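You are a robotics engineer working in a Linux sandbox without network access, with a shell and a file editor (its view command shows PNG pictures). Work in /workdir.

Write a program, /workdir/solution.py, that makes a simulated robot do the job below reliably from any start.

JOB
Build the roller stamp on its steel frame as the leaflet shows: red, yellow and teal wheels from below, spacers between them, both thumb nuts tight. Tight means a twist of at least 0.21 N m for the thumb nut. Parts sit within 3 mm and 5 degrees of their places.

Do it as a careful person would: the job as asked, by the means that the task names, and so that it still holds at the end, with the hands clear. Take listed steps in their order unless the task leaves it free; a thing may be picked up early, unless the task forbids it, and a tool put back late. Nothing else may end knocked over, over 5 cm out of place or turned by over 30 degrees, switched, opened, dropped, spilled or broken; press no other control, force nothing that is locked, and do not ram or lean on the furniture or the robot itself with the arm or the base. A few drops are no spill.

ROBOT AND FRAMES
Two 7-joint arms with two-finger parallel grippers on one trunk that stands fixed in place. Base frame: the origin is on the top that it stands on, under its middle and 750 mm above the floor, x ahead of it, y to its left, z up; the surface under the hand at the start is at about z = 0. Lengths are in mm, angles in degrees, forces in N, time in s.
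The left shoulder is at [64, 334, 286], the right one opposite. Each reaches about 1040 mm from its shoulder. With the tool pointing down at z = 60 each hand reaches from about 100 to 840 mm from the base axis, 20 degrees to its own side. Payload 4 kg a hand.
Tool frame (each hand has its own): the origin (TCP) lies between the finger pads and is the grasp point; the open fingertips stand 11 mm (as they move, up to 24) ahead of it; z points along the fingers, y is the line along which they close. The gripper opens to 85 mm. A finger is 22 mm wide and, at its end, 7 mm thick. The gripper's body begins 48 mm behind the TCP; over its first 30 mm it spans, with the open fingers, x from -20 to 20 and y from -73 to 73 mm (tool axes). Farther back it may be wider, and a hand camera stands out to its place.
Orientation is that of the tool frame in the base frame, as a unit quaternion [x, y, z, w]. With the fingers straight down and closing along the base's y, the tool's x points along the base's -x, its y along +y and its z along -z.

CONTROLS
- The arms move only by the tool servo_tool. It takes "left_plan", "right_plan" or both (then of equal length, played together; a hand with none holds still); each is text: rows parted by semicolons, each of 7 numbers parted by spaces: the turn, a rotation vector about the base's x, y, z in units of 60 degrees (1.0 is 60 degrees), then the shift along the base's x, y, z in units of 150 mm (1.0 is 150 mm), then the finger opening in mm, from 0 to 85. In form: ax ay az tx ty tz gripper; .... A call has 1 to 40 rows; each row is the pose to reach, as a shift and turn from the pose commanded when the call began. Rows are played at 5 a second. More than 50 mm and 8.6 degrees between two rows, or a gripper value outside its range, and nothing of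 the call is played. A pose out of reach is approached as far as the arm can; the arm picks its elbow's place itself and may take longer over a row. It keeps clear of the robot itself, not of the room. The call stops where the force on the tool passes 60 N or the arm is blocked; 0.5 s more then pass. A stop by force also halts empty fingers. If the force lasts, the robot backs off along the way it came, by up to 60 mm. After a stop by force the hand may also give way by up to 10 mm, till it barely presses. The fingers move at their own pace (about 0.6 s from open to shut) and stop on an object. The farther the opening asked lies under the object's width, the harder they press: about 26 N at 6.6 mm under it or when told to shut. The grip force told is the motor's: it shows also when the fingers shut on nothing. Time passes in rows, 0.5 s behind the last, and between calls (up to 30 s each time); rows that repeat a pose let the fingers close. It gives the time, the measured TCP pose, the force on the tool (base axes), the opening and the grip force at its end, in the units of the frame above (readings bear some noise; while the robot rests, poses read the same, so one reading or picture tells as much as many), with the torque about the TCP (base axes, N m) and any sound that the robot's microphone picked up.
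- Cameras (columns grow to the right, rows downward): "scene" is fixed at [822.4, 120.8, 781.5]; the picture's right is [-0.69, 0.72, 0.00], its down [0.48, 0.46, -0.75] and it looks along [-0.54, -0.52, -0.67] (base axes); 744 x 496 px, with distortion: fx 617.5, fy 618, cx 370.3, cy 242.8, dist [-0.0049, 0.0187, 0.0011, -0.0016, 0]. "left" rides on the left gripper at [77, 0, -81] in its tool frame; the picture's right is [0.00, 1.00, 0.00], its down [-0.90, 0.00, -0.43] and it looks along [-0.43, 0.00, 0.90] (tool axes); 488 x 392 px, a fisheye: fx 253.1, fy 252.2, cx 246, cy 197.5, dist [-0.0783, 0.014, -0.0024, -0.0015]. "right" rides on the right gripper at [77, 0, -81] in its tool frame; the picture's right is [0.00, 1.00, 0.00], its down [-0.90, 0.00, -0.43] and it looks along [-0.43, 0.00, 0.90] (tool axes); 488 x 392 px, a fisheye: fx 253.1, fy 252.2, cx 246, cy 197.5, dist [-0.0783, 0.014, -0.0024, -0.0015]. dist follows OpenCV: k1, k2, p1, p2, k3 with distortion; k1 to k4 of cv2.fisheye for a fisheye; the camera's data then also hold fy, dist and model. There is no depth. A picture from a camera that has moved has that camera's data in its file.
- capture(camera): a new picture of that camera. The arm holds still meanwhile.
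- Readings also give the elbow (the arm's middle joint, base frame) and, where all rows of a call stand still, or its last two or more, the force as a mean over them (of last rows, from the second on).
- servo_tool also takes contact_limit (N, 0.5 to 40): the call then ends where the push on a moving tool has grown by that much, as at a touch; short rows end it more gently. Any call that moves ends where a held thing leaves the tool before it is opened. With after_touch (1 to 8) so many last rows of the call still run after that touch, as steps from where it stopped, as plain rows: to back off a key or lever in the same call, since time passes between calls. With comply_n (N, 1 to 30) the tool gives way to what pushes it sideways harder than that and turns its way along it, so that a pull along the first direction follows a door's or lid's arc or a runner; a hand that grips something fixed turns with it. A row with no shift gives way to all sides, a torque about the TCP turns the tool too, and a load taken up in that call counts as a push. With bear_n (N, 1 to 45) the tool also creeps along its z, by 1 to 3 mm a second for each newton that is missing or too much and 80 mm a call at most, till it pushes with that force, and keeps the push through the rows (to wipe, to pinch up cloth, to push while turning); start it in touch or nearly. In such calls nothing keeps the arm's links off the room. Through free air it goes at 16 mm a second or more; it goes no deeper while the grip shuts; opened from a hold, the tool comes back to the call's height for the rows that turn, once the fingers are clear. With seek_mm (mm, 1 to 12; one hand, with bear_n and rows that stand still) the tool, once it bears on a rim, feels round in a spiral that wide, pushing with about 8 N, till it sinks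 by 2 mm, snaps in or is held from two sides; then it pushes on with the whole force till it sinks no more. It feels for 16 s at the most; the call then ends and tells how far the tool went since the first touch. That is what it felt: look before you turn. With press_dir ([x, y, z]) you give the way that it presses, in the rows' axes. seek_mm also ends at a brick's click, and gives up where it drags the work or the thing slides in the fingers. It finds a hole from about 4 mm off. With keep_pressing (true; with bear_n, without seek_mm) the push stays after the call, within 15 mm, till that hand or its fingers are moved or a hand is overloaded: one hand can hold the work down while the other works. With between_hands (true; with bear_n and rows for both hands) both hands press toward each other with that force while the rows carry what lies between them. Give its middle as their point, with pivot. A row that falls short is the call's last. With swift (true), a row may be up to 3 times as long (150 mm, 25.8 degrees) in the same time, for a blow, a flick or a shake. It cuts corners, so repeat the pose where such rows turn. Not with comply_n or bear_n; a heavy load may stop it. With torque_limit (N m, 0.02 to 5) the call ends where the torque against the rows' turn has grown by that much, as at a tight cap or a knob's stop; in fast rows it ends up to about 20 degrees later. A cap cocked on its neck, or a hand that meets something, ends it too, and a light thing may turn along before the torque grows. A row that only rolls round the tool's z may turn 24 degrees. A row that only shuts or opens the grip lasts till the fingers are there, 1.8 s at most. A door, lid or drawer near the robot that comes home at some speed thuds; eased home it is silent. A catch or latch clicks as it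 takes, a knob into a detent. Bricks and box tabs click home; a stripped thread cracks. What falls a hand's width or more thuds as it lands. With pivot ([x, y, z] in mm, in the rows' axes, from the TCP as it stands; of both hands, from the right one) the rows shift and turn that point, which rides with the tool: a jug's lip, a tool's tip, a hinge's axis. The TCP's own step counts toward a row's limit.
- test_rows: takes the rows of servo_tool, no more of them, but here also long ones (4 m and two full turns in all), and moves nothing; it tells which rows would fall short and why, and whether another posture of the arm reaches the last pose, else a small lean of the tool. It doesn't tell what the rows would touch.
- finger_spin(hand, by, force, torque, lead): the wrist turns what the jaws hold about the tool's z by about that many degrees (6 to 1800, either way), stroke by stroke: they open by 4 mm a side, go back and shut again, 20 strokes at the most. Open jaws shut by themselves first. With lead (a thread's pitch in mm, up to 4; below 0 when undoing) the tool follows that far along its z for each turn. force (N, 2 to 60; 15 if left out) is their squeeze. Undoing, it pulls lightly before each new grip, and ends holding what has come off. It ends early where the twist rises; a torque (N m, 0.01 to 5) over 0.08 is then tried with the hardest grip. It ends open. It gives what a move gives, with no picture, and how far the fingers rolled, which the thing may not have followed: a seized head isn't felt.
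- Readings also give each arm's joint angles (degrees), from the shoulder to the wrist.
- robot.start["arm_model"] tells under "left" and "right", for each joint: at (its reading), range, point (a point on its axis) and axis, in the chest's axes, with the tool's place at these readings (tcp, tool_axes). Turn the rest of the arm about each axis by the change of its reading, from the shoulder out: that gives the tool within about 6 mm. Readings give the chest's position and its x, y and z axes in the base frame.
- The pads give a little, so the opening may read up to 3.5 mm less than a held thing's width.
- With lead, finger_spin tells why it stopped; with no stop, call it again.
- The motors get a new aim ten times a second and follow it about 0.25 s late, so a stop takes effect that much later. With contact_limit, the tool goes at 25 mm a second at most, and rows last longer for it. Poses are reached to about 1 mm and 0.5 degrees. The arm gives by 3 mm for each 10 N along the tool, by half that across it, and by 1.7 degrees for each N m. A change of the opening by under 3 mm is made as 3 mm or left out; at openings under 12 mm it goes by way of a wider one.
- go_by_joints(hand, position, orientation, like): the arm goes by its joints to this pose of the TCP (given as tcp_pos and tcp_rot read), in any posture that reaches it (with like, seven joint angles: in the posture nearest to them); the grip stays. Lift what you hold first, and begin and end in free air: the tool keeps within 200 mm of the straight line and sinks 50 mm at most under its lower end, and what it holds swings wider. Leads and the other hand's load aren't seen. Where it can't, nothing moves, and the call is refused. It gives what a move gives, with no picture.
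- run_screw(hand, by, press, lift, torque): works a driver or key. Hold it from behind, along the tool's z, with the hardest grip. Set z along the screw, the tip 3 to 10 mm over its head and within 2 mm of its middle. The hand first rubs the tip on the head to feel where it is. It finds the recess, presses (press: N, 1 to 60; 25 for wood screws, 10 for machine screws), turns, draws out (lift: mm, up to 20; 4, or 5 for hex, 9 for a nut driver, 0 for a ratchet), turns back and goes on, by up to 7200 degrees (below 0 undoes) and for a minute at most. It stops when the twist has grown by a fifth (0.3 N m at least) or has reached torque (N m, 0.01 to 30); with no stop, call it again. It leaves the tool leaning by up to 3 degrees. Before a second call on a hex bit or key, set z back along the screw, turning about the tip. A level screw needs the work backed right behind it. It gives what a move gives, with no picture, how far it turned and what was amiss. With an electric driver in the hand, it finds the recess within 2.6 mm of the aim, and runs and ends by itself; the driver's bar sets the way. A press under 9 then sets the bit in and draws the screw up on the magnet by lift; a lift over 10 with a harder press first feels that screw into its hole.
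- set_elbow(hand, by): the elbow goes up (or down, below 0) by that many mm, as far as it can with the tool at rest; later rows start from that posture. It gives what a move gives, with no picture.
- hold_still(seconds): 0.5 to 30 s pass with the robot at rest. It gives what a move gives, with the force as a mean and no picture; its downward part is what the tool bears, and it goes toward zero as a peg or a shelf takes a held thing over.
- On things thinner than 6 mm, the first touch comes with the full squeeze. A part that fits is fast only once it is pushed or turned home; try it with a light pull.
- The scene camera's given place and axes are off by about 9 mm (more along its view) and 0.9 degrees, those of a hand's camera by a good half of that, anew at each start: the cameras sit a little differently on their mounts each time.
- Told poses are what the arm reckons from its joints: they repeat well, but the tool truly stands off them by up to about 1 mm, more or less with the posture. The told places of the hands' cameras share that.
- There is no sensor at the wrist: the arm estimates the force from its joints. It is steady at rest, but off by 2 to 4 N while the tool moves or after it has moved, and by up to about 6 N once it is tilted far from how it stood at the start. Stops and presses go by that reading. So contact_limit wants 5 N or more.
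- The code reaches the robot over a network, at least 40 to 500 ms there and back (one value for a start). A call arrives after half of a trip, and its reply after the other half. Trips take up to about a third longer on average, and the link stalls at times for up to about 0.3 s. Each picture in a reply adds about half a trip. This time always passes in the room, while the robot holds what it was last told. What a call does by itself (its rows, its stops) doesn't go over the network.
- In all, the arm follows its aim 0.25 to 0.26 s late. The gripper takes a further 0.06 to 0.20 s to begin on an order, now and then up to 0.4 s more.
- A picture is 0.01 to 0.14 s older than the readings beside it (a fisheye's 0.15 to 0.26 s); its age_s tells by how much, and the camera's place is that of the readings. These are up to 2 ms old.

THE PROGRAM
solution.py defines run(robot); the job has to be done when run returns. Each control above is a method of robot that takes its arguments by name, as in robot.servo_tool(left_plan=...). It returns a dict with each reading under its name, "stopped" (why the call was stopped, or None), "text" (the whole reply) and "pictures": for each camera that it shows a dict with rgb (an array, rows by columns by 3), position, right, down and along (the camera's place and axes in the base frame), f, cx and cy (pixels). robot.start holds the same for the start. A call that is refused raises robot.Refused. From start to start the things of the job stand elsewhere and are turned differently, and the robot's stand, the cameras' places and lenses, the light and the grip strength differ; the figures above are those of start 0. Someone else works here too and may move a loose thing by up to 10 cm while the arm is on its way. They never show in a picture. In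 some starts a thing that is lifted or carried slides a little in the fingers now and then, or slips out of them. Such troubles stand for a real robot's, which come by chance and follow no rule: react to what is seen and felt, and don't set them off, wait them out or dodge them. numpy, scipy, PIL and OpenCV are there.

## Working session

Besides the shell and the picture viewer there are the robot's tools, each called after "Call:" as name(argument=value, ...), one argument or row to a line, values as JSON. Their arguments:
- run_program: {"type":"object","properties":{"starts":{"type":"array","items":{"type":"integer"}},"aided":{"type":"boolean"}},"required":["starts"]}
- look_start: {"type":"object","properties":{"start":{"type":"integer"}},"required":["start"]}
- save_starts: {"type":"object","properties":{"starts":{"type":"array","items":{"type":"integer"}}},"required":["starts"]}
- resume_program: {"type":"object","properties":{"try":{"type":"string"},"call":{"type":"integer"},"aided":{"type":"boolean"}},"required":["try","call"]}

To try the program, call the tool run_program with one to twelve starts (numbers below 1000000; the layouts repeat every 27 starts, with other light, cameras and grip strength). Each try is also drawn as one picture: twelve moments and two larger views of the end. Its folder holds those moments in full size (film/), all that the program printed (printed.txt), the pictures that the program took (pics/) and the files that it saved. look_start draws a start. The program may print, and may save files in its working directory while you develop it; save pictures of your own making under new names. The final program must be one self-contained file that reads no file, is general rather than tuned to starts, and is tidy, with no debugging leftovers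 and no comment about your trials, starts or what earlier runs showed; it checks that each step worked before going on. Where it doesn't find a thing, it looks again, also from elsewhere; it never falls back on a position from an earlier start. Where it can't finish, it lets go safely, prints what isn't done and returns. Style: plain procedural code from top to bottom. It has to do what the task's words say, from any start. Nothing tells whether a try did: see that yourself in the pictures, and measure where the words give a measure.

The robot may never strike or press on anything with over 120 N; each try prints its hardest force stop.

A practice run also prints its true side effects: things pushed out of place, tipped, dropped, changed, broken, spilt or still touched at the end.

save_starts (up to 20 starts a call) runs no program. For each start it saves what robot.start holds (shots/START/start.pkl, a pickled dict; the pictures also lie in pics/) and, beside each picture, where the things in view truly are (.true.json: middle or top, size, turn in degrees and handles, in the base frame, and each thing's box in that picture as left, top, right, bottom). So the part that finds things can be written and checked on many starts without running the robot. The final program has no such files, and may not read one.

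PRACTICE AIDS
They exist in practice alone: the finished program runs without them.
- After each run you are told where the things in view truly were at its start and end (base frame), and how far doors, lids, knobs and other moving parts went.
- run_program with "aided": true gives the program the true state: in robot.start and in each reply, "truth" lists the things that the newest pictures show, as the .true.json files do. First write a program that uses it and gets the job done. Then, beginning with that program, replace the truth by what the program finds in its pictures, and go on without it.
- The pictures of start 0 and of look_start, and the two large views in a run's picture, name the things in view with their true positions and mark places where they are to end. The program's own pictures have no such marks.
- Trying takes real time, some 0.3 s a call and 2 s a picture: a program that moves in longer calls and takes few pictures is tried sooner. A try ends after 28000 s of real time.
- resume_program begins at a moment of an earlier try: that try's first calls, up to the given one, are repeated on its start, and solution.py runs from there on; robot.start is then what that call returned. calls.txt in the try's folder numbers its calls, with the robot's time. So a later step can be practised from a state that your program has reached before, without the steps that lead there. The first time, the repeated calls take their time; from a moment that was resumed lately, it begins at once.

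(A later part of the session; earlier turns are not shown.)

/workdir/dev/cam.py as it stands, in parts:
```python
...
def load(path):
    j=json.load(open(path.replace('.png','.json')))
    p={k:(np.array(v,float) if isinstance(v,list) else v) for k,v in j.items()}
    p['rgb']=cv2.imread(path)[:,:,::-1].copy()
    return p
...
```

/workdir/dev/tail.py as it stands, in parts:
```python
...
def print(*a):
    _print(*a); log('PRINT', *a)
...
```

Call:
run_program(
  starts=[27,31,37,45,46,47,48,49,50,51,52,53],
  aided=true,
)

```text
start 27: the program ran to its end; ended at 303 s after 148 calls; force stops 0; side effects: none; picture: runs/027_start27/film.png
truly, at the start (base frame, mm): roller frame middle [168.0, -327.0, 39.0], turned 84.0 degrees; red pattern wheel middle [224.0, -563.0, 14.0], turned -7.0 degrees; yellow pattern wheel middle [150.0, -674.0, 14.0], turned 68.0 degrees; teal pattern wheel middle [238.0, -662.0, 14.0], turned 18.0 degrees; spacer middle [327.0, -668.0, 13.0], turned -82.0 degrees; spacer middle [319.0, -607.0, 13.0], turned -82.0 degrees; ink roller middle [329.0, -562.0, 35.0], turned 26.0 degrees; roller handle middle [257.0, -232.0, 27.0], turned -97.0 degrees; cheek plate middle [145.0, -95.0, 20.0], turned 92.0 degrees; thumb nut middle [315.0, -128.0, 15.0], turned -88.0 degrees; thumb nut middle [318.0, -29.0, 15.0], turned 2.0 degrees; blue pattern wheel middle [137.0, -575.0, 14.0], turned 18.0 degrees; leaflet middle [-63.0, -690.0, 133.0], turned 84.0 degrees; wheel board middle [231.0, -613.0, 4.0], turned 98.0 degrees; handle board middle [225.0, -91.0, 9.0], turned 92.0 degrees
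truly, at the end (base frame, mm): roller frame middle [324.0, -346.0, 39.0], turned 80.0 degrees; red pattern wheel middle [310.0, -373.0, 31.0], turned 167.0 degrees; yellow pattern wheel middle [150.0, -674.0, 14.0], turned 68.0 degrees; teal pattern wheel middle [238.0, -662.0, 14.0], turned 18.0 degrees; spacer middle [327.0, -668.0, 13.0], turned -82.0 degrees; spacer middle [319.0, -607.0, 13.0], turned -82.0 degrees; ink roller middle [329.0, -562.0, 35.0], turned 26.0 degrees; roller handle middle [257.0, -232.0, 27.0], turned -97.0 degrees; cheek plate middle [145.0, -95.0, 20.0], turned 92.0 degrees; thumb nut middle [315.0, -128.0, 15.0], turned -88.0 degrees; thumb nut middle [318.0, -29.0, 15.0], turned 2.0 degrees; wheel board middle [231.0, -613.0, 4.0], turned 98.0 degrees; blue pattern wheel middle [137.0, -575.0, 14.0], turned 18.0 degrees; leaflet middle [-63.0, -690.0, 133.0], turned 84.0 degrees; napkin middle [159.0, 188.0, 20.0], its own corners [[187.0, 268.0, 0.0], [286.0, 162.0, 0.0], [122.0, 57.0, 0.0], [19.0, 144.0, 0.0]], 36% lying open
Trying again: a part slipped out of the fingers
Giving up, as there is no red wheel to be seen. Not done: put on the red wheel, put on the spacer, put on the yellow wheel, put on the spacer, put on the teal wheel, put on the ink roller, put on the handle, put on the cheek plate, put on the thumb nut, put on the thumb nut, tighten the thumb nuts

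start 31: the program ran to its end; ended at 1809 s after 718 calls; force stops 0; side effects: none; picture: runs/027_start31/film.png
truly, at the start (base frame, mm): roller frame middle [160.0, -346.0, 39.0], turned 87.0 degrees; red pattern wheel middle [229.0, -588.0, 14.0], turned 1.0 degrees; yellow pattern wheel middle [164.0, -690.0, 14.0], turned 123.0 degrees; teal pattern wheel middle [257.0, -684.0, 14.0], turned 26.0 degrees; spacer middle [338.0, -661.0, 13.0], turned 75.0 degrees; spacer middle [329.0, -618.0, 13.0], turned -74.0 degrees; ink roller middle [317.0, -563.0, 35.0], turned 141.0 degrees; roller handle middle [260.0, -118.0, 35.0], turned 74.0 degrees; cheek plate middle [179.0, -94.0, 20.0], turned 74.0 degrees; thumb nut middle [329.0, -179.0, 15.0], turned -106.0 degrees; thumb nut middle [351.0, -102.0, 15.0], turned -106.0 degrees; wheel board middle [243.0, -636.0, 4.0], turned 106.0 degrees; blue pattern wheel middle [144.0, -613.0, 14.0], turned 26.0 degrees; handle board middle [255.0, -116.0, 9.0], turned 74.0 degrees; leaflet middle [-127.0, -693.0, 133.0], turned 98.0 degrees
truly, at the end (base frame, mm): roller frame middle [306.0, -371.0, 39.0], turned 82.0 degrees; red pattern wheel middle [299.0, -425.0, 11.0], turned -23.0 degrees; yellow pattern wheel middle [298.0, -424.0, 32.0], turned 37.0 degrees; teal pattern wheel middle [298.0, -424.0, 53.0], turned 94.0 degrees; roller handle middle [317.0, -291.0, 32.0], turned 83.0 degrees; cheek plate middle [306.0, -371.0, 62.0], turned 83.0 degrees; thumb nut middle [314.0, -314.0, 73.0], turned 148.0 degrees; thumb nut middle [298.0, -424.0, 72.0], turned 146.0 degrees; wheel board middle [243.0, -636.0, 4.0], turned 106.0 degrees; blue pattern wheel middle [144.0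, -613.0, 14.0], turned 26.0 degrees; napkin middle [159.0, 188.0, 20.0], its own corners [[187.0, 268.0, 0.0], [286.0, 162.0, 0.0], [122.0, 57.0, 0.0], [19.0, 144.0, 0.0]], 36% lying open; leaflet middle [-127.0, -693.0, 133.0], turned 98.0 degrees
Trying again: the stamp is not where it was
Trying again: the stamp is not where it was
The roller stamp is built and both thumb nuts are tight.

start 37: the program ran to its end; ended at 1170 s after 527 calls; force stops 0; side effects: none; picture: runs/027_start37/film.png
truly, at the start (base frame, mm): roller frame middle [216.0, -358.0, 39.0], turned 79.0 degrees; red pattern wheel middle [292.0, -513.0, 14.0], turned -48.0 degrees; yellow pattern wheel middle [190.0, -620.0, 14.0], turned 62.0 degrees; teal pattern wheel middle [278.0, -617.0, 14.0], turned 12.0 degrees; spacer middle [366.0, -631.0, 13.0], turned -88.0 degrees; spacer middle [364.0, -569.0, 13.0], turned -88.0 degrees; ink roller middle [361.0, -501.0, 35.0], turned -88.0 degrees; roller handle middle [235.0, -174.0, 35.0], turned 91.0 degrees; cheek plate middle [174.0, -120.0, 20.0], turned 90.0 degrees; thumb nut middle [361.0, -172.0, 15.0], turned -115.0 degrees; thumb nut middle [349.0, -95.0, 15.0], turned -162.0 degrees; wheel board middle [276.0, -567.0, 4.0], turned 92.0 degrees; blue pattern wheel middle [186.0, -520.0, 14.0], turned 12.0 degrees; handle board middle [254.0, -121.0, 9.0], turned 90.0 degrees
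truly, at the end (base frame, mm): roller frame middle [324.0, -360.0, 39.0], turned 92.0 degrees; red pattern wheel middle [326.0, -414.0, 11.0], turned 167.0 degrees; yellow pattern wheel middle [326.0, -414.0, 32.0], turned 138.0 degrees; teal pattern wheel middle [326.0, -414.0, 53.0], turned -122.0 degrees; ink roller middle [325.0, -373.0, 32.0], turned -102.0 degrees; roller handle middle [322.0, -279.0, 32.0], turned 92.0 degrees; cheek plate middle [325.0, -360.0, 62.0], turned 92.0 degrees; thumb nut middle [322.0, -302.0, 73.0], turned -67.0 degrees; thumb nut middle [326.0, -414.0, 72.0], turned -149.0 degrees; ink dauber middle [367.0, 430.0, 26.0], turned -90.0 degrees; square printing block middle [300.0, 425.0, 23.0], turned -86.0 degrees; violet fabric ink bottle middle [230.0, 428.0, 31.0], turned 80.0 degrees; wheel board middle [276.0, -567.0, 4.0], turned 92.0 degrees; blue pattern wheel middle [186.0, -520.0, 14.0], turned 12.0 degrees; round printing block middle [160.0, 430.0, 23.0], turned -90.0 degrees; leaflet middle [-66.0, -680.0, 133.0], turned 108.0 degrees
The roller stamp is built and both thumb nuts are tight.

start 45: the program ran to its end; ended at 3465 s after 1178 calls; force stops 0; side effects: none; picture: runs/027_start45/film.png
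truly, at the start (base frame, mm): roller frame middle [212.0, -355.0, 39.0], turned 79.0 degrees; red pattern wheel middle [250.0, -606.0, 14.0], turned -4.0 degrees; yellow pattern wheel middle [184.0, -722.0, 14.0], turned 71.0 degrees; teal pattern wheel middle [270.0, -718.0, 14.0], turned -95.0 degrees; spacer middle [360.0, -705.0, 13.0], turned -79.0 degrees; spacer middle [348.0, -644.0, 13.0], turned -79.0 degrees; ink roller middle [316.0, -568.0, 35.0], turned -24.0 degrees; roller handle middle [332.0, -202.0, 35.0], turned 23.0 degrees; cheek plate middle [162.0, -139.0, 20.0], turned 103.0 degrees; thumb nut middle [335.0, -139.0, 15.0], turned -77.0 degrees; thumb nut middle [316.0, -61.0, 15.0], turned -77.0 degrees; blue pattern wheel middle [164.0, -624.0, 14.0], turned 21.0 degrees; wheel board middle [260.0, -655.0, 4.0], turned 101.0 degrees; leaflet middle [-127.0, -677.0, 133.0], turned 92.0 degrees; handle board middle [240.0, -120.0, 9.0], turned 103.0 degrees
truly, at the end (base frame, mm): roller frame middle [317.0, -345.0, 39.0], turned 94.0 degrees; red pattern wheel middle [321.0, -399.0, 11.0], turned -86.0 degrees; yellow pattern wheel middle [321.0, -399.0, 32.0], turned 165.0 degrees; teal pattern wheel middle [321.0, -399.0, 53.0], turned 166.0 degrees; roller handle middle [313.0, -263.0, 32.0], turned 94.0 degrees; cheek plate middle [317.0, -344.0, 62.0], turned 93.0 degrees; thumb nut middle [313.0, -287.0, 73.0], turned -146.0 degrees; thumb nut middle [321.0, -399.0, 80.0], turned 71.0 degrees; wheel board middle [260.0, -655.0, 4.0], turned 101.0 degrees; blue pattern wheel middle [164.0, -624.0, 14.0], turned 21.0 degrees; round printing block middle [160.0, 430.0, 23.0], turned -90.0 degrees; green fabric ink bottle middle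 [92.0, 425.0, 31.0], turned 80.0 degrees; napkin middle [159.0, 188.0, 20.0], its own corners [[187.0, 268.0, 0.0], [286.0, 162.0, 0.0], [122.0, 57.0, 0.0], [19.0, 144.0, 0.0]], 36% lying open; leaflet middle [-127.0, -677.0, 133.0], turned 92.0 degrees
Trying again: the cheek plate is not to be seen on its post
Trying again: a part slipped out of the fingers
Trying again: the thumb nut is not to be seen on its post
Trying again: no hand can take the thumb nut
Trying again: the stamp is not where it was
Trying again: a thumb nut is not to be seen on its post
Trying again: a thumb nut is not to be seen on its post
Trying again: a thumb nut is not to be seen on its post
Trying again: a thumb nut is not to be seen on its post
Trying again: a thumb nut is not to be seen on its post
Trying again: a thumb nut is not to be seen on its post
Trying again: a thumb nut is not to be seen on its post
Trying again: a thumb nut is not to be seen on its post
Trying again: a thumb nut is not to be seen on its post
Trying again: a thumb nut is not to be seen on its post
Trying again: a thumb nut is not to be seen on its post
Trying again: a thumb nut is not to be seen on its post
Trying again: a thumb nut is not to be seen on its post
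Giving up, as it keeps going wrong. Not done: tighten the thumb nuts

start 46: the program ran to its end; ended at 1108 s after 548 calls; force stops 0; side effects: none; picture: runs/027_start46/film.png
truly, at the start (base frame, mm): roller frame middle [220.0, -349.0, 39.0], turned 96.0 degrees; red pattern wheel middle [242.0, -577.0, 14.0], turned -9.0 degrees; yellow pattern wheel middle [112.0, -654.0, 14.0], turned 45.0 degrees; teal pattern wheel middle [197.0, -677.0, 14.0], turned -5.0 degrees; spacer middle [263.0, -719.0, 13.0], turned 25.0 degrees; spacer middle [294.0, -656.0, 13.0], turned -105.0 degrees; ink roller middle [311.0, -590.0, 35.0], turned -105.0 degrees; roller handle middle [218.0, -66.0, 35.0], turned 80.0 degrees; cheek plate middle [145.0, -89.0, 20.0], turned 80.0 degrees; thumb nut middle [303.0, -158.0, 15.0], turned -100.0 degrees; thumb nut middle [317.0, -80.0, 15.0], turned -100.0 degrees; leaflet middle [-106.0, -665.0, 133.0], turned 94.0 degrees; blue pattern wheel middle [137.0, -558.0, 14.0], turned -5.0 degrees; handle board middle [223.0, -104.0, 9.0], turned 80.0 degrees; wheel board middle [210.0, -628.0, 4.0], turned 75.0 degrees
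truly, at the end (base frame, mm): roller frame middle [322.0, -345.0, 39.0], turned 90.0 degrees; red pattern wheel middle [322.0, -399.0, 11.0], turned 101.0 degrees; yellow pattern wheel middle [322.0, -400.0, 32.0], turned 120.0 degrees; teal pattern wheel middle [322.0, -400.0, 53.0], turned 57.0 degrees; ink roller middle [322.0, -359.0, 32.0], turned 73.0 degrees; roller handle middle [321.0, -264.0, 32.0], turned 90.0 degrees; cheek plate middle [322.0, -345.0, 62.0], turned 90.0 degrees; thumb nut middle [322.0, -287.0, 73.0], turned -139.0 degrees; thumb nut middle [322.0, -399.0, 72.0], turned -158.0 degrees; wheel board middle [210.0, -628.0, 4.0], turned 75.0 degrees; blue pattern wheel middle [137.0, -558.0, 14.0], turned -5.0 degrees; napkin middle [159.0, 188.0, 20.0], its own corners [[187.0, 268.0, 0.0], [286.0, 162.0, 0.0], [122.0, 57.0, 0.0], [19.0, 144.0, 0.0]], 36% lying open; leaflet middle [-106.0, -665.0, 133.0], turned 94.0 degrees
The roller stamp is built and both thumb nuts are tight.

start 47: the program ran to its end; ended at 1284 s after 544 calls; force stops 0; side effects: none; picture: runs/027_start47/film.png
truly, at the start (base frame, mm): roller frame middle [204.0, -368.0, 39.0], turned 96.0 degrees; red pattern wheel middle [197.0, -578.0, 14.0], turned -8.0 degrees; yellow pattern wheel middle [138.0, -701.0, 14.0], turned 10.0 degrees; teal pattern wheel middle [208.0, -677.0, 14.0], turned 17.0 degrees; spacer middle [298.0, -685.0, 13.0], turned -83.0 degrees; spacer middle [296.0, -641.0, 13.0], turned 58.0 degrees; ink roller middle [283.0, -556.0, 35.0], turned -83.0 degrees; roller handle middle [239.0, -116.0, 35.0], turned 102.0 degrees; cheek plate middle [156.0, -133.0, 20.0], turned 102.0 degrees; thumb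 nut middle [328.0, -136.0, 15.0], turned -78.0 degrees; thumb nut middle [325.0, -46.0, 15.0], turned 168.0 degrees; wheel board middle [203.0, -627.0, 4.0], turned 97.0 degrees; blue pattern wheel middle [110.0, -588.0, 14.0], turned 17.0 degrees; leaflet middle [-112.0, -695.0, 133.0], turned 75.0 degrees; handle board middle [234.0, -116.0, 9.0], turned 102.0 degrees
truly, at the end (base frame, mm): roller frame middle [317.0, -354.0, 39.0], turned 87.0 degrees; red pattern wheel middle [314.0, -409.0, 11.0], turned 123.0 degrees; yellow pattern wheel middle [314.0, -408.0, 32.0], turned -68.0 degrees; teal pattern wheel middle [315.0, -409.0, 53.0], turned 104.0 degrees; ink roller middle [317.0, -368.0, 32.0], turned 33.0 degrees; roller handle middle [321.0, -273.0, 32.0], turned 88.0 degrees; cheek plate middle [317.0, -355.0, 62.0], turned 87.0 degrees; thumb nut middle [320.0, -296.0, 73.0], turned -4.0 degrees; thumb nut middle [315.0, -408.0, 72.0], turned -149.0 degrees; wheel board middle [203.0, -627.0, 4.0], turned 97.0 degrees; blue pattern wheel middle [110.0, -588.0, 14.0], turned 17.0 degrees; napkin middle [159.0, 188.0, 20.0], its own corners [[187.0, 268.0, 0.0], [286.0, 162.0, 0.0], [122.0, 57.0, 0.0], [19.0, 144.0, 0.0]], 36% lying open; leaflet middle [-112.0, -695.0, 133.0], turned 75.0 degrees
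Trying again: the cheek plate is not to be seen on its post
The roller stamp is built and both thumb nuts are tight.

start 48: the program ran to its end; ended at 1411 s after 613 calls; force stops 0; side effects: none; picture: runs/027_start48/film.png
truly, at the start (base frame, mm): roller frame middle [205.0, -375.0, 39.0], turned 108.0 degrees; red pattern wheel middle [178.0, -613.0, 14.0], turned 3.0 degrees; yellow pattern wheel middle [126.0, -735.0, 14.0], turned 78.0 degrees; teal pattern wheel middle [209.0, -708.0, 14.0], turned 28.0 degrees; spacer middle [298.0, -698.0, 13.0], turned -72.0 degrees; spacer middle [282.0, -651.0, 13.0], turned -135.0 degrees; ink roller middle [258.0, -574.0, 35.0], turned -72.0 degrees; roller handle middle [319.0, -243.0, 14.0], turned -176.0 degrees; cheek plate middle [139.0, -113.0, 20.0], turned 97.0 degrees; thumb nut middle [311.0, -132.0, 15.0], turned -83.0 degrees; thumb nut middle [285.0, -55.0, 15.0], turned -25.0 degrees; blue pattern wheel middle [95.0, -640.0, 14.0], turned 28.0 degrees; wheel board middle [194.0, -660.0, 4.0], turned 108.0 degrees; leaflet middle [-141.0, -609.0, 133.0], turned 86.0 degrees; handle board middle [219.0, -103.0, 9.0], turned 97.0 degrees
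truly, at the end (base frame, mm): roller frame middle [324.0, -347.0, 39.0], turned 90.0 degrees; red pattern wheel middle [324.0, -401.0, 11.0], turned -57.0 degrees; yellow pattern wheel middle [324.0, -401.0, 32.0], turned 3.0 degrees; teal pattern wheel middle [325.0, -401.0, 53.0], turned -63.0 degrees; ink roller middle [324.0, -361.0, 32.0], turned -26.0 degrees; roller handle middle [323.0, -266.0, 32.0], turned 91.0 degrees; cheek plate middle [324.0, -348.0, 62.0], turned 89.0 degrees; thumb nut middle [325.0, -289.0, 73.0], turned 164.0 degrees; thumb nut middle [324.0, -401.0, 72.0], turned -160.0 degrees; ink dauber middle [367.0, 430.0, 26.0], turned -90.0 degrees; square printing block middle [300.0, 425.0, 23.0], turned -86.0 degrees; wheel board middle [194.0, -660.0, 4.0], turned 108.0 degrees; violet fabric ink bottle middle [230.0, 428.0, 31.0], turned 80.0 degrees; blue pattern wheel middle [95.0, -640.0, 14.0], turned 28.0 degrees; napkin middle [159.0, 188.0, 20.0], its own corners [[187.0, 268.0, 0.0], [286.0, 162.0, 0.0], [122.0, 57.0, 0.0], [19.0, 144.0, 0.0]], 36% lying open; leaflet middle [-141.0, -609.0, 133.0], turned 86.0 degrees
Trying again: a part slipped out of the fingers
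Trying again: a part slipped out of the fingers
The roller stamp is built and both thumb nuts are tight.

start 49: the program ran to its end; ended at 478 s after 305 calls; force stops 0; side effects: roller cheek is still touched; picture: runs/027_start49/film.png
truly, at the start (base frame, mm): roller frame middle [197.0, -348.0, 39.0], turned 83.0 degrees; red pattern wheel middle [185.0, -543.0, 14.0], turned 63.0 degrees; yellow pattern wheel middle [98.0, -629.0, 14.0], turned 58.0 degrees; teal pattern wheel middle [176.0, -646.0, 14.0], turned -95.0 degrees; spacer middle [274.0, -653.0, 13.0], turned -92.0 degrees; spacer middle [276.0, -592.0, 13.0], turned -92.0 degrees; ink roller middle [278.0, -524.0, 35.0], turned -92.0 degrees; roller handle middle [185.0, -185.0, 35.0], turned 94.0 degrees; cheek plate middle [128.0, -142.0, 20.0], turned 88.0 degrees; thumb nut middle [274.0, -194.0, 15.0], turned -73.0 degrees; thumb nut middle [297.0, -108.0, 15.0], turned -92.0 degrees; leaflet middle [-136.0, -670.0, 133.0], turned 82.0 degrees; blue pattern wheel middle [102.0, -530.0, 14.0], turned 8.0 degrees; wheel board middle [188.0, -582.0, 4.0], turned 88.0 degrees; handle board middle [208.0, -145.0, 9.0], turned 88.0 degrees
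truly, at the end (base frame, mm): roller frame middle [327.0, -340.0, 39.0], turned 81.0 degrees; red pattern wheel middle [318.0, -393.0, 11.0], turned 130.0 degrees; yellow pattern wheel middle [318.0, -393.0, 32.0], turned 110.0 degrees; teal pattern wheel middle [319.0, -393.0, 53.0], turned -44.0 degrees; ink roller middle [324.0, -353.0, 32.0], turned 141.0 degrees; roller handle middle [340.0, -260.0, 32.0], turned 81.0 degrees; cheek plate middle [318.0, -502.0, 122.0], turned 85.0 degrees; thumb nut middle [274.0, -194.0, 15.0], turned -73.0 degrees; thumb nut middle [297.0, -108.0, 15.0], turned -92.0 degrees; wheel board middle [188.0, -582.0, 4.0], turned 88.0 degrees; blue pattern wheel middle [102.0, -530.0, 14.0], turned 8.0 degrees; handle board middle [208.0, -145.0, 9.0], turned 88.0 degrees; leaflet middle [-136.0, -670.0, 133.0], turned 82.0 degrees
Trying again: the left arm fell short of its aim
Trying again: the left arm fell short of its aim
Trying again: the left arm fell short of its aim
Trying again: the left arm fell short of its aim
Trying again: the left arm fell short of its aim
Trying again: the left arm fell short of its aim
Trying again: the left arm fell short of its aim
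Trying again: the left arm fell short of its aim
Trying again: the left arm fell short of its aim
Trying again: the left arm fell short of its aim
Trying again: the left arm fell short of its aim
Trying again: the left arm fell short of its aim
Trying again: the left arm fell short of its aim
Trying again: the left arm fell short of its aim
Giving up, as it keeps going wrong. Not done: put on the cheek plate, put on the thumb nut, put on the thumb nut, tighten the thumb nuts
The hands could not be taken away: the left arm fell short of its aim

start 50: the program ran to its end; ended at 1195 s after 557 calls; force stops 0; side effects: none; picture: runs/027_start50/film.png
truly, at the start (base frame, mm): roller frame middle [243.0, -344.0, 39.0], turned 74.0 degrees; red pattern wheel middle [209.0, -584.0, 14.0], turned -6.0 degrees; yellow pattern wheel middle [138.0, -697.0, 14.0], turned 69.0 degrees; teal pattern wheel middle [225.0, -683.0, 14.0], turned 19.0 degrees; spacer middle [310.0, -666.0, 13.0], turned 80.0 degrees; spacer middle [305.0, -626.0, 13.0], turned -81.0 degrees; ink roller middle [294.0, -558.0, 35.0], turned -81.0 degrees; roller handle middle [244.0, -174.0, 35.0], turned 74.0 degrees; cheek plate middle [168.0, -81.0, 20.0], turned 75.0 degrees; thumb nut middle [320.0, -164.0, 15.0], turned -105.0 degrees; thumb nut middle [340.0, -87.0, 15.0], turned -105.0 degrees; blue pattern wheel middle [122.0, -599.0, 14.0], turned 19.0 degrees; wheel board middle [217.0, -634.0, 4.0], turned 99.0 degrees; leaflet middle [-142.0, -654.0, 133.0], turned 84.0 degrees; handle board middle [245.0, -102.0, 9.0], turned 75.0 degrees
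truly, at the end (base frame, mm): roller frame middle [325.0, -354.0, 39.0], turned 88.0 degrees; red pattern wheel middle [323.0, -408.0, 11.0], turned 127.0 degrees; yellow pattern wheel middle [323.0, -408.0, 32.0], turned 142.0 degrees; teal pattern wheel middle [323.0, -408.0, 53.0], turned 32.0 degrees; ink roller middle [325.0, -367.0, 32.0], turned 172.0 degrees; roller handle middle [328.0, -273.0, 32.0], turned 89.0 degrees; cheek plate middle [326.0, -354.0, 62.0], turned 88.0 degrees; thumb nut middle [327.0, -296.0, 72.0], turned -171.0 degrees; thumb nut middle [323.0, -408.0, 72.0], turned -75.0 degrees; wheel board middle [217.0, -634.0, 4.0], turned 99.0 degrees; blue pattern wheel middle [122.0, -599.0, 14.0], turned 19.0 degrees; napkin middle [159.0, 188.0, 20.0], its own corners [[187.0, 268.0, 0.0], [286.0, 162.0, 0.0], [122.0, 57.0, 0.0], [19.0, 144.0, 0.0]], 36% lying open; leaflet middle [-142.0, -654.0, 133.0], turned 84.0 degrees
Trying again: a part slipped out of the fingers
The roller stamp is built and both thumb nuts are tight.

start 51: the program ran to its end; ended at 1138 s after 511 calls; force stops 0; side effects: none; picture: runs/027_start51/film.png
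truly, at the start (base frame, mm): roller frame middle [220.0, -377.0, 39.0], turned 72.0 degrees; red pattern wheel middle [267.0, -579.0, 14.0], turned -37.0 degrees; yellow pattern wheel middle [148.0, -639.0, 14.0], turned 38.0 degrees; teal pattern wheel middle [230.0, -672.0, 14.0], turned -12.0 degrees; spacer middle [304.0, -722.0, 13.0], turned -112.0 degrees; spacer middle [325.0, -652.0, 13.0], turned 162.0 degrees; ink roller middle [353.0, -602.0, 35.0], turned -112.0 degrees; roller handle middle [232.0, -107.0, 35.0], turned -87.0 degrees; cheek plate middle [176.0, -112.0, 20.0], turned 91.0 degrees; thumb nut middle [331.0, -161.0, 15.0], turned 57.0 degrees; thumb nut middle [326.0, -50.0, 15.0], turned -12.0 degrees; wheel board middle [248.0, -626.0, 4.0], turned 68.0 degrees; blue pattern wheel middle [186.0, -546.0, 14.0], turned -12.0 degrees; leaflet middle [-96.0, -637.0, 133.0], turned 81.0 degrees; handle board middle [256.0, -110.0, 9.0], turned 91.0 degrees
truly, at the end (base frame, mm): roller frame middle [324.0, -351.0, 39.0], turned 90.0 degrees; red pattern wheel middle [324.0, -405.0, 11.0], turned 55.0 degrees; yellow pattern wheel middle [324.0, -405.0, 32.0], turned 23.0 degrees; teal pattern wheel middle [323.0, -405.0, 53.0], turned 47.0 degrees; ink roller middle [324.0, -365.0, 32.0], turned 37.0 degrees; roller handle middle [324.0, -270.0, 32.0], turned 90.0 degrees; cheek plate middle [324.0, -351.0, 62.0], turned 90.0 degrees; thumb nut middle [324.0, -293.0, 73.0], turned 41.0 degrees; thumb nut middle [324.0, -405.0, 72.0], turned -58.0 degrees; wheel board middle [248.0, -626.0, 4.0], turned 68.0 degrees; blue pattern wheel middle [186.0, -546.0, 14.0], turned -12.0 degrees; napkin middle [159.0, 188.0, 20.0], its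 own corners [[187.0, 268.0, 0.0], [286.0, 162.0, 0.0], [122.0, 57.0, 0.0], [19.0, 144.0, 0.0]], 36% lying open; leaflet middle [-96.0, -637.0, 133.0], turned 81.0 degrees
The roller stamp is built and both thumb nuts are tight.

start 52: the program ran to its end; ended at 1350 s after 648 calls; force stops 0; side effects: none; picture: runs/027_start52/film.png
truly, at the start (base frame, mm): roller frame middle [181.0, -320.0, 39.0], turned 57.0 degrees; red pattern wheel middle [216.0, -555.0, 14.0], turned 2.0 degrees; yellow pattern wheel middle [161.0, -677.0, 14.0], turned 77.0 degrees; teal pattern wheel middle [245.0, -651.0, 14.0], turned 27.0 degrees; spacer middle [334.0, -642.0, 13.0], turned -73.0 degrees; spacer middle [313.0, -604.0, 13.0], turned 64.0 degrees; ink roller middle [296.0, -518.0, 35.0], turned -73.0 degrees; roller handle middle [295.0, -217.0, 35.0], turned -71.0 degrees; cheek plate middle [180.0, -114.0, 20.0], turned 96.0 degrees; thumb nut middle [351.0, -137.0, 15.0], turned -84.0 degrees; thumb nut middle [343.0, -57.0, 15.0], turned -84.0 degrees; blue pattern wheel middle [132.0, -581.0, 14.0], turned 27.0 degrees; wheel board middle [230.0, -603.0, 4.0], turned 107.0 degrees; leaflet middle [-124.0, -637.0, 133.0], turned 103.0 degrees; handle board middle [260.0, -106.0, 9.0], turned 96.0 degrees
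truly, at the end (base frame, mm): roller frame middle [327.0, -346.0, 39.0], turned 89.0 degrees; red pattern wheel middle [326.0, -400.0, 11.0], turned -75.0 degrees; yellow pattern wheel middle [326.0, -399.0, 32.0], turned 15.0 degrees; teal pattern wheel middle [326.0, -400.0, 53.0], turned 45.0 degrees; ink roller middle [327.0, -359.0, 32.0], turned -35.0 degrees; roller handle middle [327.0, -265.0, 32.0], turned 90.0 degrees; cheek plate middle [326.0, -347.0, 62.0], turned 89.0 degrees; thumb nut middle [328.0, -288.0, 73.0], turned 179.0 degrees; thumb nut middle [326.0, -400.0, 72.0], turned 129.0 degrees; ink dauber middle [367.0, 430.0, 26.0], turned -90.0 degrees; square printing block middle [300.0, 425.0, 23.0], turned -86.0 degrees; violet fabric ink bottle middle [230.0, 428.0, 31.0], turned 80.0 degrees; wheel board middle [230.0, -603.0, 4.0], turned 107.0 degrees; blue pattern wheel middle [131.0, -581.0, 14.0], turned 27.0 degrees; round printing block middle [160.0, 430.0, 23.0], turned -90.0 degrees; green fabric ink bottle middle [92.0, 425.0, 31.0], turned 80.0 degrees
Trying again: the red wheel is not to be seen where it was
Trying again: a part slipped out of the fingers
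Trying again: a part slipped out of the fingers
The roller stamp is built and both thumb nuts are tight.

start 53: the program ran to its end; ended at 1490 s after 624 calls; force stops 0; side effects: none; picture: runs/027_start53/film.png
truly, at the start (base frame, mm): roller frame middle [163.0, -354.0, 39.0], turned 91.0 degrees; red pattern wheel middle [253.0, -554.0, 14.0], turned 154.0 degrees; yellow pattern wheel middle [160.0, -648.0, 14.0], turned 67.0 degrees; teal pattern wheel middle [247.0, -637.0, 14.0], turned 17.0 degrees; spacer middle [337.0, -645.0, 13.0], turned -83.0 degrees; spacer middle [330.0, -584.0, 13.0], turned -83.0 degrees; ink roller middle [322.0, -516.0, 35.0], turned -83.0 degrees; roller handle middle [245.0, -104.0, 35.0], turned 98.0 degrees; cheek plate middle [161.0, -115.0, 20.0], turned 98.0 degrees; thumb nut middle [339.0, -121.0, 15.0], turned 15.0 degrees; thumb nut middle [333.0, -39.0, 15.0], turned 2.0 degrees; wheel board middle [242.0, -588.0, 4.0], turned 97.0 degrees; blue pattern wheel middle [149.0, -548.0, 14.0], turned 17.0 degrees; leaflet middle [-88.0, -640.0, 133.0], turned 104.0 degrees; handle board middle [240.0, -104.0, 9.0], turned 98.0 degrees
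truly, at the end (base frame, mm): roller frame middle [323.0, -349.0, 39.0], turned 90.0 degrees; red pattern wheel middle [323.0, -403.0, 11.0], turned 35.0 degrees; yellow pattern wheel middle [323.0, -403.0, 32.0], turned 145.0 degrees; teal pattern wheel middle [323.0, -403.0, 53.0], turned -14.0 degrees; ink roller middle [323.0, -362.0, 32.0], turned -23.0 degrees; roller handle middle [322.0, -268.0, 32.0], turned 90.0 degrees; cheek plate middle [323.0, -350.0, 62.0], turned 90.0 degrees; thumb nut middle [323.0, -291.0, 73.0], turned -113.0 degrees; thumb nut middle [323.0, -403.0, 72.0], turned 160.0 degrees; ink dauber middle [367.0, 430.0, 26.0], turned -90.0 degrees; square printing block middle [300.0, 425.0, 23.0], turned -86.0 degrees; violet fabric ink bottle middle [230.0, 428.0, 31.0], turned 80.0 degrees; wheel board middle [242.0, -588.0, 4.0], turned 97.0 degrees; blue pattern wheel middle [149.0, -548.0, 14.0], turned 17.0 degrees; round printing block middle [160.0, 430.0, 23.0], turned -90.0 degrees; green fabric ink bottle middle [92.0, 425.0, 31.0], turned 80.0 degrees
Trying again: a part slipped out of the fingers
Trying again: a part slipped out of the fingers
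Trying again: a part slipped out of the fingers
Trying again: a part slipped out of the fingers
The roller stamp is built and both thumb nuts are tight.
```

```bash
cd /workdir; dev/ev $(ls runs | grep ^027) | cut -c1-900; grep -h UNDO runs/027_*/log.txt | cut -c1-150 | head -40
```

```text
27 | 22:frameL cost2.9; 38:put frameL; 67:!a part slipped out of the fingers(redR); 99:SURVEY ['red wheel']; 123:SURVEY ['red wheel']; 146:SURVEY ['red wheel']; 146:!Giving up, as there is no red wheel to be seen. Not done: put on the red wheel, put on the spacer, put on the yellow wheel, put on the spacer, put on the teal wheel, put on the ink roller, put on the handle, put on the cheek plate, put on the thumb nut, put on the thumb nut, tighten the thumb nuts(redR); real 269 cpu 47
31 | 22:frameR cost4.2; 40:put frameR; 117:replan yellowR; 471:!the stamp is not where it was(nutR); 529:!the stamp is not where it was(nutR); real 2761 cpu 82
37 | 39:put frameL; real 1676 cpu 68
45 | 43:put handleL; 46:slid handleL -1.8/-0.0/-0°; 68:put frameL; 121:replan spacerR; 342:!the cheek plate is not to be seen on its post(plateL); 366:!a part slipped out of the fingers(nutR); 402:!the thumb nut is not to be seen on its post(nutR); 412:ERR thumb [-1.8  0.5 -5.4]; 412:!no hand can take the thumb nut(nutR); 469:!the stamp is not where it was(nutR); 545:!a thumb nut is not to be seen on its post(nutR); 561:ERR frame [-1.1  4.9 -0. ]; 573:!a thumb nut is not to be seen on its post(nutR); 632:!a thumb nut is not to be seen on its post(nutR); 653:ERR frame [-2.4  5.1 -0. ]; 675:!a thumb nut is not to be seen on its post(nutR); 718:!a thumb nut is not to be seen on its post(nutR); 775:!a thumb nut is not to be seen on its post(nutR); 818:!a thumb nut is not to be seen on its post(nutR); 922:!a thumb nut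 is not to be seen on its post(nutR); 977:!a thumb nut is not to be seen on 
46 | 38:put frameL; 196:slid tealR -0.7/6.8/-1°; real 1715 cpu 65
47 | 42:put frameL; 44:slid frameL 1.4/0.0/0°; 295:!the cheek plate is not to be seen on its post(plateL); real 1892 cpu 65
48 | 22:handleR cost4.7; 39:put handleR; 40:!a part slipped out of the fingers(handleR); 68:!a part slipped out of the fingers(frameL); 90:SURVEY []; 106:put frameL; 301:handleL cost4.7; 317:put handleL; real 1836 cpu 85
49 | 42:put frameL; 289:!the left arm fell short of its aim(plateL); 290:put plateL; 292:!the left arm fell short of its aim(plateL); 292:put plateL; 293:!the left arm fell short of its aim(plateL); 293:put plateL; 294:!the left arm fell short of its aim(plateL); 294:put plateL; 295:!the left arm fell short of its aim(plateL); 295:put plateL; 296:!the left arm fell short of its aim(plateL); 296:put plateL; 297:!the left arm fell short of its aim(plateL); 297:put plateL; 298:!the left arm fell short of its aim(plateL); 298:put plateL; 299:!the left arm fell short of its aim(plateL); 299:put plateL; 300:!the left arm fell short of its aim(plateL); 300:put plateL; 301:!the left arm fell short of its aim(plateL); 301:put plateL; 302:!the left arm fell short of its aim(plateL); 302:put plateL; 303:!the left arm fell short of its aim(plateL); 303:put plateL; 304:!the left arm fell short of its
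50 | 41:put frameL; 150:NOTICED; 150:replan spacerR; 259:slid handleL 0.7/3.7/1°; 297:slid plateR -0.2/3.0/-1°; 326:!a part slipped out of the fingers(nutR); real 1787 cpu 71
51 | 42:put frameL; real 1705 cpu 63
52 | 40:put handleR; 68:put frameL; 70:GRIPERR [-3.   1.4 -0.3]; 87:!the red wheel is not to be seen where it was(redR); 219:!a part slipped out of the fingers(spacerR); 340:slid handleR 0.1/5.2/2°; 431:!a part slipped out of the fingers(nutR); real 1887 cpu 75
53 | 22:frameR cost4.0; 41:put frameR; 128:!a part slipped out of the fingers(yellowR); 183:!a part slipped out of the fingers(spacerR); 329:!a part slipped out of the fingers(plateR); 430:!a part slipped out of the fingers(nutR); real 1892 cpu 70
 580  1279 UNDO 0.21 False 8.5 [0.09, 0.16, -0.01] [-0.12, 0.09, -0.05] 
 582  1287 UNDO 0.28 False 8.1 [-0.13, 0.34, 0.14] [-0.33, 0.2, 0.01] 
 584  1294 UNDO 0.36 False 8.0 [-0.06, 0.31, 0.24] [-0.07, 0.3, 0.11] 
 609  1372 UNDO 0.21 True 5.9 [-0.13, 0.24, 0.14] [-0.27, 0.37, 0.08] stopped in row 14 (right hand): the torque grew by the amoun
 611  1378 UNDO 0.28 False 8.7 [-0.15, 0.27, -0.07] [-0.07, 0.1, 0.02] 
 613  1384 UNDO 0.36 False 8.0 [-0.3, 0.29, 0.16] [-0.05, 0.27, 0.01] 
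 636  1453 UNDO 0.21 True 2.4 [-0.08, 0.16, 0.05] [-0.21, 0.37, 0.19] stopped in row 6 (right hand): the torque grew by the amount
 638  1461 UNDO 0.28 False 7.8 [-0.1, 0.01, 0.19] [0.08, -0.1, -0.04] 
 640  1467 UNDO 0.36 False 7.9 [0.05, 0.4, 0.17] [-0.22, 0.07, 0.0] 
 705  1778 UNDO 0.21 True 5.1 [-0.05, 0.45, 0.18] [-0.26, 0.25, 0.1] stopped in row 12 (right hand): the torque grew by the amoun
 707  1784 UNDO 0.28 False 8.0 [-0.38, 0.26, 0.0] [-0.33, 0.41, 0.12] 
 709  1789 UNDO 0.36 False 8.6 [0.01, 0.3, -0.05] [-0.01, 0.32, -0.14] 
 491  1087 UNDO 0.21 True 0.6 [0.2, 0.06, -0.11] [0.08, -0.03, 0.03] stopped in row 3 (right hand): the torque grew by the amount
 493  1089 UNDO 0.28 True 0.7 [0.05, -0.01, 0.03] [0.01, -0.05, -0.1] stopped in row 4 (right hand): the torque grew by the amount
 495  1097 UNDO 0.36 False 7.7 [0.01, -0.04, -0.01] [0.26, -0.32, -0.21] 
 515  1137 UNDO 0.21 True 5.4 [-0.02, -0.12, 0.12] [0.11, -0.1, -0.11] stopped in row 12 (right hand): the torque grew by the amoun
 517  1143 UNDO 0.28 False 7.5 [0.17, -0.21, 0.27] [0.02, -0.42, 0.01] 
 519  1151 UNDO 0.36 False 7.7 [0.24, -0.07, 0.48] [0.15, -0.21, -0.08] 
 507  1025 UNDO 0.21 True 0.2 [0.18, 0.03, 0.19] [0.25, 0.07, 0.18] stopped in row 3 (right hand): the torque grew by the amount
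 509  1027 UNDO 0.28 True 0.2 [0.29, -0.03, 0.22] [0.16, 0.07, 0.23] stopped in row 4 (right hand): the torque grew by the amount
 511  1035 UNDO 0.36 False 8.4 [0.18, 0.02, 0.23] [0.02, -0.26, -0.03] 
 536  1078 UNDO 0.21 True 4.9 [0.33, 0.04, 0.33] [0.26, 0.28, 0.24] stopped in row 11 (right hand): the torque grew by the amoun
 538  1084 UNDO 0.28 False 7.3 [0.24, -0.02, 0.76] [0.0, 0.09, 0.08] 
 540  1090 UNDO 0.36 False 7.3 [-0.02, 0.18, 0.66] [0.34, 0.16, 0.24] 
 504  1174 UNDO 0.21 True 1.7 [-0.02, -0.17, 0.12] [-0.6, 0.03, 0.19] stopped in row 6 (right hand): the torque grew by the amount
 506  1177 UNDO 0.28 True 1.1 [-0.42, -0.1, 0.46] [-0.2, -0.27, 0.22] stopped in row 5 (right hand): the torque grew by the amount
 508  1180 UNDO 0.36 True 1.2 [0.08, -0.28, 0.43] [0.24, 0.0, 0.13] stopped in row 6 (right hand): the torque grew by the amount
 531  1253 UNDO 0.21 True 2.8 [-0.36, -0.09, 0.2] [-0.22, 0.1, 0.05] stopped in row 7 (right hand): the torque grew by the amount
 533  1258 UNDO 0.28 False 7.6 [0.07, -0.02, 0.38] [0.11, 0.04, 0.03] 
 535  1264 UNDO 0.36 False 7.9 [-0.1, -0.3, 0.2] [-0.26, 0.03, 0.01] 
 572  1321 UNDO 0.21 True 0.4 [-0.1, 0.25, -0.03] [-0.23, 0.25, 0.0] stopped in row 3 (right hand): the torque grew by the amount
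 574  1324 UNDO 0.28 True 0.4 [-0.11, 0.2, 0.11] [-0.21, 0.18, 0.15] stopped in row 4 (right hand): the torque grew by the amount
 576  1327 UNDO 0.36 True 0.5 [-0.26, 0.31, 0.12] [-0.22, 0.19, -0.06] stopped in row 4 (right hand): the torque grew by the amount
 601  1376 UNDO 0.21 True 4.5 [-0.07, 0.06, 0.16] [-0.17, 0.12, 0.03] stopped in row 10 (right hand): the torque grew by the amoun
 603  1384 UNDO 0.28 False 7.2 [-0.06, 0.08, 0.55] [-0.28, -0.01, -0.09] 
 605  1390 UNDO 0.36 False 7.7 [0.01, 0.37, 0.11] [-0.09, 0.18, -0.16] 
 521  1112 UNDO 0.21 False 8.2 [0.12, -0.49, -0.02] [0.07, -0.08, -0.03] 
 523  1118 UNDO 0.28 False 7.5 [0.14, -0.12, 0.35] [0.17, -0.28, -0.02] 
 525  1123 UNDO 0.36 False 7.7 [0.07, -0.09, 0.43] [0.05, -0.21, 0.17] 
 544  1163 UNDO 0.21 False 8.3 [-0.1, -0.3, -0.05] [-0.02, -0.11, -0.02] 
```

```bash
cd /workdir && grep -h "finger_spin\|  nut \|TRUTH" runs/027_start51/log.txt | sed -e 's/  */ /g; s/ Q \[[^]]*\]//; s/{[^}]*}//' | cut -c1-420; python3 - <<'E'
import pickle,glob
for f in sorted(glob.glob('/workdir/runs/027_start51/state_4*.pkl'))[-12:]:
    r=pickle.load(open(f,'rb'))['reply']
    print(f[-7:], [ (t['name'],t.get('centre'),t.get('yaw')) for t in r.get('truth',[]) if 'nut' in t['name']])
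print(r.keys()); print([t for t in r.get('truth',[]) if 'nut' in t['name']])
E
```

```text
 374 591 nut 58.0 [ 324.1 -292.8 80.1] post [ 324.1 -292.9] ERR [0.1 0.2 0.1] dyaw 0.0 tilt 0/0
 381 599 . finger_spin right  [324.5, -292.6, 97.4] F [-0.9, -0.2, -2.2] w 44.4 fingers rolled: 1030.0 | strokes: 6
 388 680 nut 58.0 [ 324.2 -292.7 76.2] post [ 324.1 -292.9] ERR [0.2 0.3 0.2] dyaw 0.0 tilt 0/0
 396 690 . finger_spin right  [324.7, -293.1, 91.9] F [-0.5, 0.5, -1.0] w 44.4 fingers rolled: 1030.0 | strokes: 6
 403 771 nut 58.0 [ 324.4 -293.7 73. ] post [ 324.4 -293.5] ERR [-0.6 -0.7 -0. ] dyaw 0.0 tilt 0/0
 409 778 . finger_spin right  [324.6, -293.8, 92.2] F [-1.7, 1.0, -2.4] w 44.9 the twist at the wrist rose to the torque asked for fingers rolled: 211.0 | strokes: 3
 413 801 nut 58.0 [ 324.1 -294.6 72. ] post [ 324.2 -294.5] ERR [-0.9 -0.6 0. ] dyaw 0.0 tilt 0/0
 416 808 nut -54.0 [ 324. -405.6 80.2] post [ 323.9 -405.6] ERR [0. 0.4 0.2] dyaw 0.0 tilt 0/0
 421 814 . finger_spin right  [324.2, -405.0, 97.0] F [-1.1, 0.4, -2.5] w 42.0 fingers rolled: 1030.0 | strokes: 6
 428 896 nut -54.0 [ 324.1 -405.3 76.6] post [ 324.1 -405.3] ERR [-0.9 0.7 0.6] dyaw 0.0 tilt 0/0
 434 903 . finger_spin right  [324.9, -405.5, 92.0] F [-1.2, 0.2, -1.7] w 41.5 fingers rolled: 1030.0 | strokes: 6
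 441 984 nut -54.0 [ 324.7 -405.5 72.7] post [ 324.9 -405.3] ERR [-0.3 0.5 -0.3] dyaw 0.0 tilt 0/0
 447 991 . finger_spin right  [324.7, -406.1, 92.1] F [-1.1, -0.4, -1.6] w 42.0 the twist at the wrist rose to the torque asked for fingers rolled: 211.0 | strokes: 3
 451 1012 nut -54.0 [ 323.3 -406. 72.5] post [ 323.4 -405.8] ERR [-0.7 -1. 0.5] dyaw 0.0 tilt 0/0
 455 1022 nut 58.0 [ 324.3 -293.3 72.7] post [ 324.4 -293.3] ERR [-0.7 -0.3 0.7] dyaw 0.0 tilt 0/0
 461 1029 . finger_spin right  [323.6, -292.4, 91.5] F [-0.4, 0.0, -2.0] w 44.9 the twist at the wrist rose to the torque asked for fingers rolled: 29.0 | strokes: 2
 465 1046 nut 58.0 [ 324.6 -293.5 73. ] post [ 324.5 -293.5] ERR [-0.4 0.5 1. ] dyaw 0.0 tilt 0/0
 479 1065 TRUTH []
 482 1068 nut -54.0 [ 324. -405.1 72.6] post [ 323.9 -405.2] ERR [ 0. -0.1 0.6] dyaw 0.0 tilt 0/0
 488 1075 . finger_spin right  [324.1, -404.7, 92.0] F [-1.0, -0.2, -2.4] w 44.9 the twist at the wrist rose to the torque asked for fingers rolled: 11.0 | strokes: 2
 492 1090 nut -54.0 [ 324.4 -404.9 72.3] post [ 324.2 -404.9] ERR [0.4 0.1 0.3] dyaw 0.0 tilt 0/0
 506 1122 TRUTH []
423.pkl [('thumb nut', [325.0, -294.0, 72.0], 43.0), ('thumb nut', [325.0, -406.0, 76.0], 98.0)]
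428.pkl [('thumb nut', [325.0, -294.0, 72.0], 43.0), ('thumb nut', [325.0, -406.0, 76.0], 98.0)]
436.pkl [('thumb nut', [325.0, -294.0, 72.0], 43.0), ('thumb nut', [325.0, -406.0, 73.0], 143.0)]
441.pkl [('thumb nut', [325.0, -294.0, 72.0], 43.0), ('thumb nut', [325.0, -406.0, 73.0], 143.0)]
449.pkl [('thumb nut', [324.0, -293.0, 72.0], 43.0), ('thumb nut', [324.0, -405.0, 72.0], -58.0)]
451.pkl [('thumb nut', [324.0, -293.0, 72.0], 43.0), ('thumb nut', [324.0, -405.0, 72.0], -58.0)]
455.pkl [('thumb nut', [325.0, -293.0, 72.0], 43.0), ('thumb nut', [324.0, -405.0, 72.0], -58.0)]
463.pkl [('thumb nut', [325.0, -294.0, 72.0], 40.0), ('thumb nut', [325.0, -406.0, 72.0], -57.0)]
465.pkl [('thumb nut', [325.0, -294.0, 72.0], 40.0), ('thumb nut', [325.0, -406.0, 72.0], -57.0)]
482.pkl [('thumb nut', [324.0, -293.0, 72.0], 41.0), ('thumb nut', [324.0, -405.0, 72.0], -57.0)]
490.pkl [('thumb nut', [324.0, -293.0, 72.0], 41.0), ('thumb nut', [324.0, -405.0, 72.0], -58.0)]
492.pkl [('thumb nut', [324.0, -293.0, 72.0], 41.0), ('thumb nut', [324.0, -405.0, 72.0], -58.0)]
dict_keys(['stopped', 'text', 'time_s', 'left_tcp_pos', 'left_tcp_rot', 'left_force', 'left_moment', 'left_width', 'left_finger_force', 'left_joint angles', 'left_elbow', 'right_tcp_pos', 'right_tcp_rot', 'right_force', 'right_moment', 'right_width', 'right_finger_force', 'right_joint angles', 'right_elbow', "right joints allow a turn about the tool's z of", 'chest position', 'chest axes', 'truth'])
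[{'name': 'thumb nut', 'centre': [324.0, -293.0, 72.0], 'size': [30.0, 30.0, 14.0], 'yaw': 41.0, 'tilt': 0, 'foot_top_z': [65.0, 79.0]}, {'name': 'thumb nut', 'centre': [324.0, -405.0, 72.0], 'size': [30.0, 30.0, 14.0], 'yaw': -58.0, 'tilt': 0, 'foot_top_z': [65.0, 79.0]}]
```

```bash
cd /workdir && dev/lg 027_start27 46 80 170; dev/lg 027_start49 255 293 330; ls runs/027_start27/film
```

```text
 46 93 follow True 2 frame [325.4 -343.4 0. ] yaw 80.0 q 0.77 m 0.65 n 465 ERR [1.4 2.6 0. ] dyaw -0.0
 46 93 SITE [325. -343. 0.] 80
 46 93 ==== WORK add_part (('red wheel', -54.0, 11, 78),)
 46 93 TAKE red wheel right cost 1.46 grip 0.67 w 52 pick [-44. 296. 50. -32. 19. 137.] place [-25. 288. 47. 28. 19. 213.] at [316. -397. 11.]
 53 107 follow True 1 red wheel [224. -562.8 14. ] yaw -150.0 q 0.66 m 0.60 n 173 ERR [0. 0.2 -0. ]
 58 113 follow True 1 red wheel [224. -563.6 14. ] yaw -150.0 q 0.62 m 0.56 n 175 ERR [0. -0.6 -0. ]
 62 118 took True 51.7 [-0.8 0.3 -0.6]
 64 123 firm 0.82 m 0.56 / 0.56
 64 123 grip True [-0. -0.4 0. ] [-0. 0. 0.] ERR [0. 0.3 0.8]
 66 124 firm 0.44 m 0.57 / 0.56
 66 124 grip True [-0.1 -0.2 0. ] [-0. -0. 0.] ERR [-0.4 0.5 -0.1]
 66 124 follow True 2 frame [324.2 -345.4 -0. ] yaw 79.6 q 0.94 m 0.78 n 443 ERR [0.2 0.6 -0. ] dyaw -0.4
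 67 124 . right {} [314.6, -402.1, 118.8] F [-1.7, -0.9, 1.1] w 28.9 stopped in row 4 (right hand): the held thing left the tool; the commanded pose is now the 
 67 126 PRINT Trying again: a part slipped out of the fingers
 68 128 AROUND [315. -402. 119.]
 76 144 follow False 3 red wheel [314.5 -398.8 102. ] yaw 94.5 tilt 0.3 q 0.62 m 0.56 n 134 ERR [4.5 -25.8 71. ] tilt 0/90
 76 144 missing ['red wheel']
 255 403 firm 0.07 m 0.56 / 0.53
 255 403 grip True [0. -0. 0.] [0. -0. 0.] ERR [-2. -1.9 0.1] dyaw 0.4
 255 403 follow True 2 frame [325.9 -341. -0. ] yaw 80.4 q 0.72 m 0.60 n 1022 ERR [-1.1 -1. -0. ] dyaw 0.4
 261 414 worked 1 -0.0
 261 414 thread True [333.2 -300.1 32.2] seat [332.9 -299.6 32.2]
 265 416 follow True 2 frame [325.9 -341.1 -0. ] yaw 80.3 q 0.68 m 0.56 n 629 ERR [-1.1 -1.1 -0. ] dyaw 0.3
 265 416 follow True 2 handle [333.1 -299.5 31.5] yaw 80.0 q 0.81 m 0.68 n 291 ERR [-1.2 -1.1 -0.5]
 265 416 ==== WORK add_part (('cheek plate', 0, 62.5, 78),)
 265 416 TAKE cheek plate left cost 0.97 grip 0.60 w 48 pick [-80. 396. 46. -16. 11. 208.] place [-65. 652. 89. -11. 55. 220.] at [326. -341. 62.]
 270 423 follow True 1 cheek plate [127.1 -143.9 20. ] yaw 88.1 q 0.89 m 0.80 n 182 ERR [-0.9 -1.9 0. ] dyaw 0.1
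 275 430 follow True 1 cheek plate [127.2 -143.8 20. ] yaw 88.1 q 0.85 m 0.78 n 163 ERR [-0.8 -1.8 -0. ] dyaw 0.1
 279 436 took True 48.0 [-0.4 0.5 -0.2]
 281 439 firm 0.27 m 0.65 / 0.78
 281 439 grip True [-0.1 0.1 0. ] [-0. -0. 0.] ERR [-1.4 -1.9 -0.4] dyaw 0.5 tilt 1/0
 283 441 firm 0.42 m 0.59 / 0.78
 283 441 grip True [-0.1 -0.2 0. ] [-0. -0. 0.] ERR [-1.2 -1.2 0.5] dyaw 0.4
 283 441 follow True 2 frame [325.6 -341.7 -0. ] yaw 81.5 q 0.75 m 0.66 n 221 ERR [-1.4 -1.7 -0. ] dyaw 1.5
 289 449 PRINT Trying again: the left arm fell short of its aim
 290 450 PUT left [270. -568. 11.] 90
 292 452 . left {} [336.7, -487.7, 142.8] F [-1.1, 2.7, -1.5] w 48.0 left hand out of reach, approached as far as the arm can: row 5 (row 5: joint 4 at its end (1 is at the shoulder); short by 31.0 mm and 1.0 degrees)
 292 454 PRINT Trying again: the left arm fell short of its aim
 292 454 PUT left [270. -568. 11.] 90
 293 454 . left {} [334.7, -488.8, 142.9] F [-3.4, 1.5, 0.0] w 48.0 left hand out of reach, approached as far as the arm can: row 1 (row 1: joint 4 at its end (1 is at the shoulder); short by 36.0 mm and 4.0 degrees)
 293 456 PRINT Trying again: the left arm fell short of its aim
 293 456 PUT left [270. -568. 11.] 90
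00_0s.png
01_23s.png
02_38s.png
03_77s.png
04_100s.png
05_113s.png
06_144s.png
07_166s.png
08_200s.png
09_237s.png
10_268s.png
11_303s.png
```

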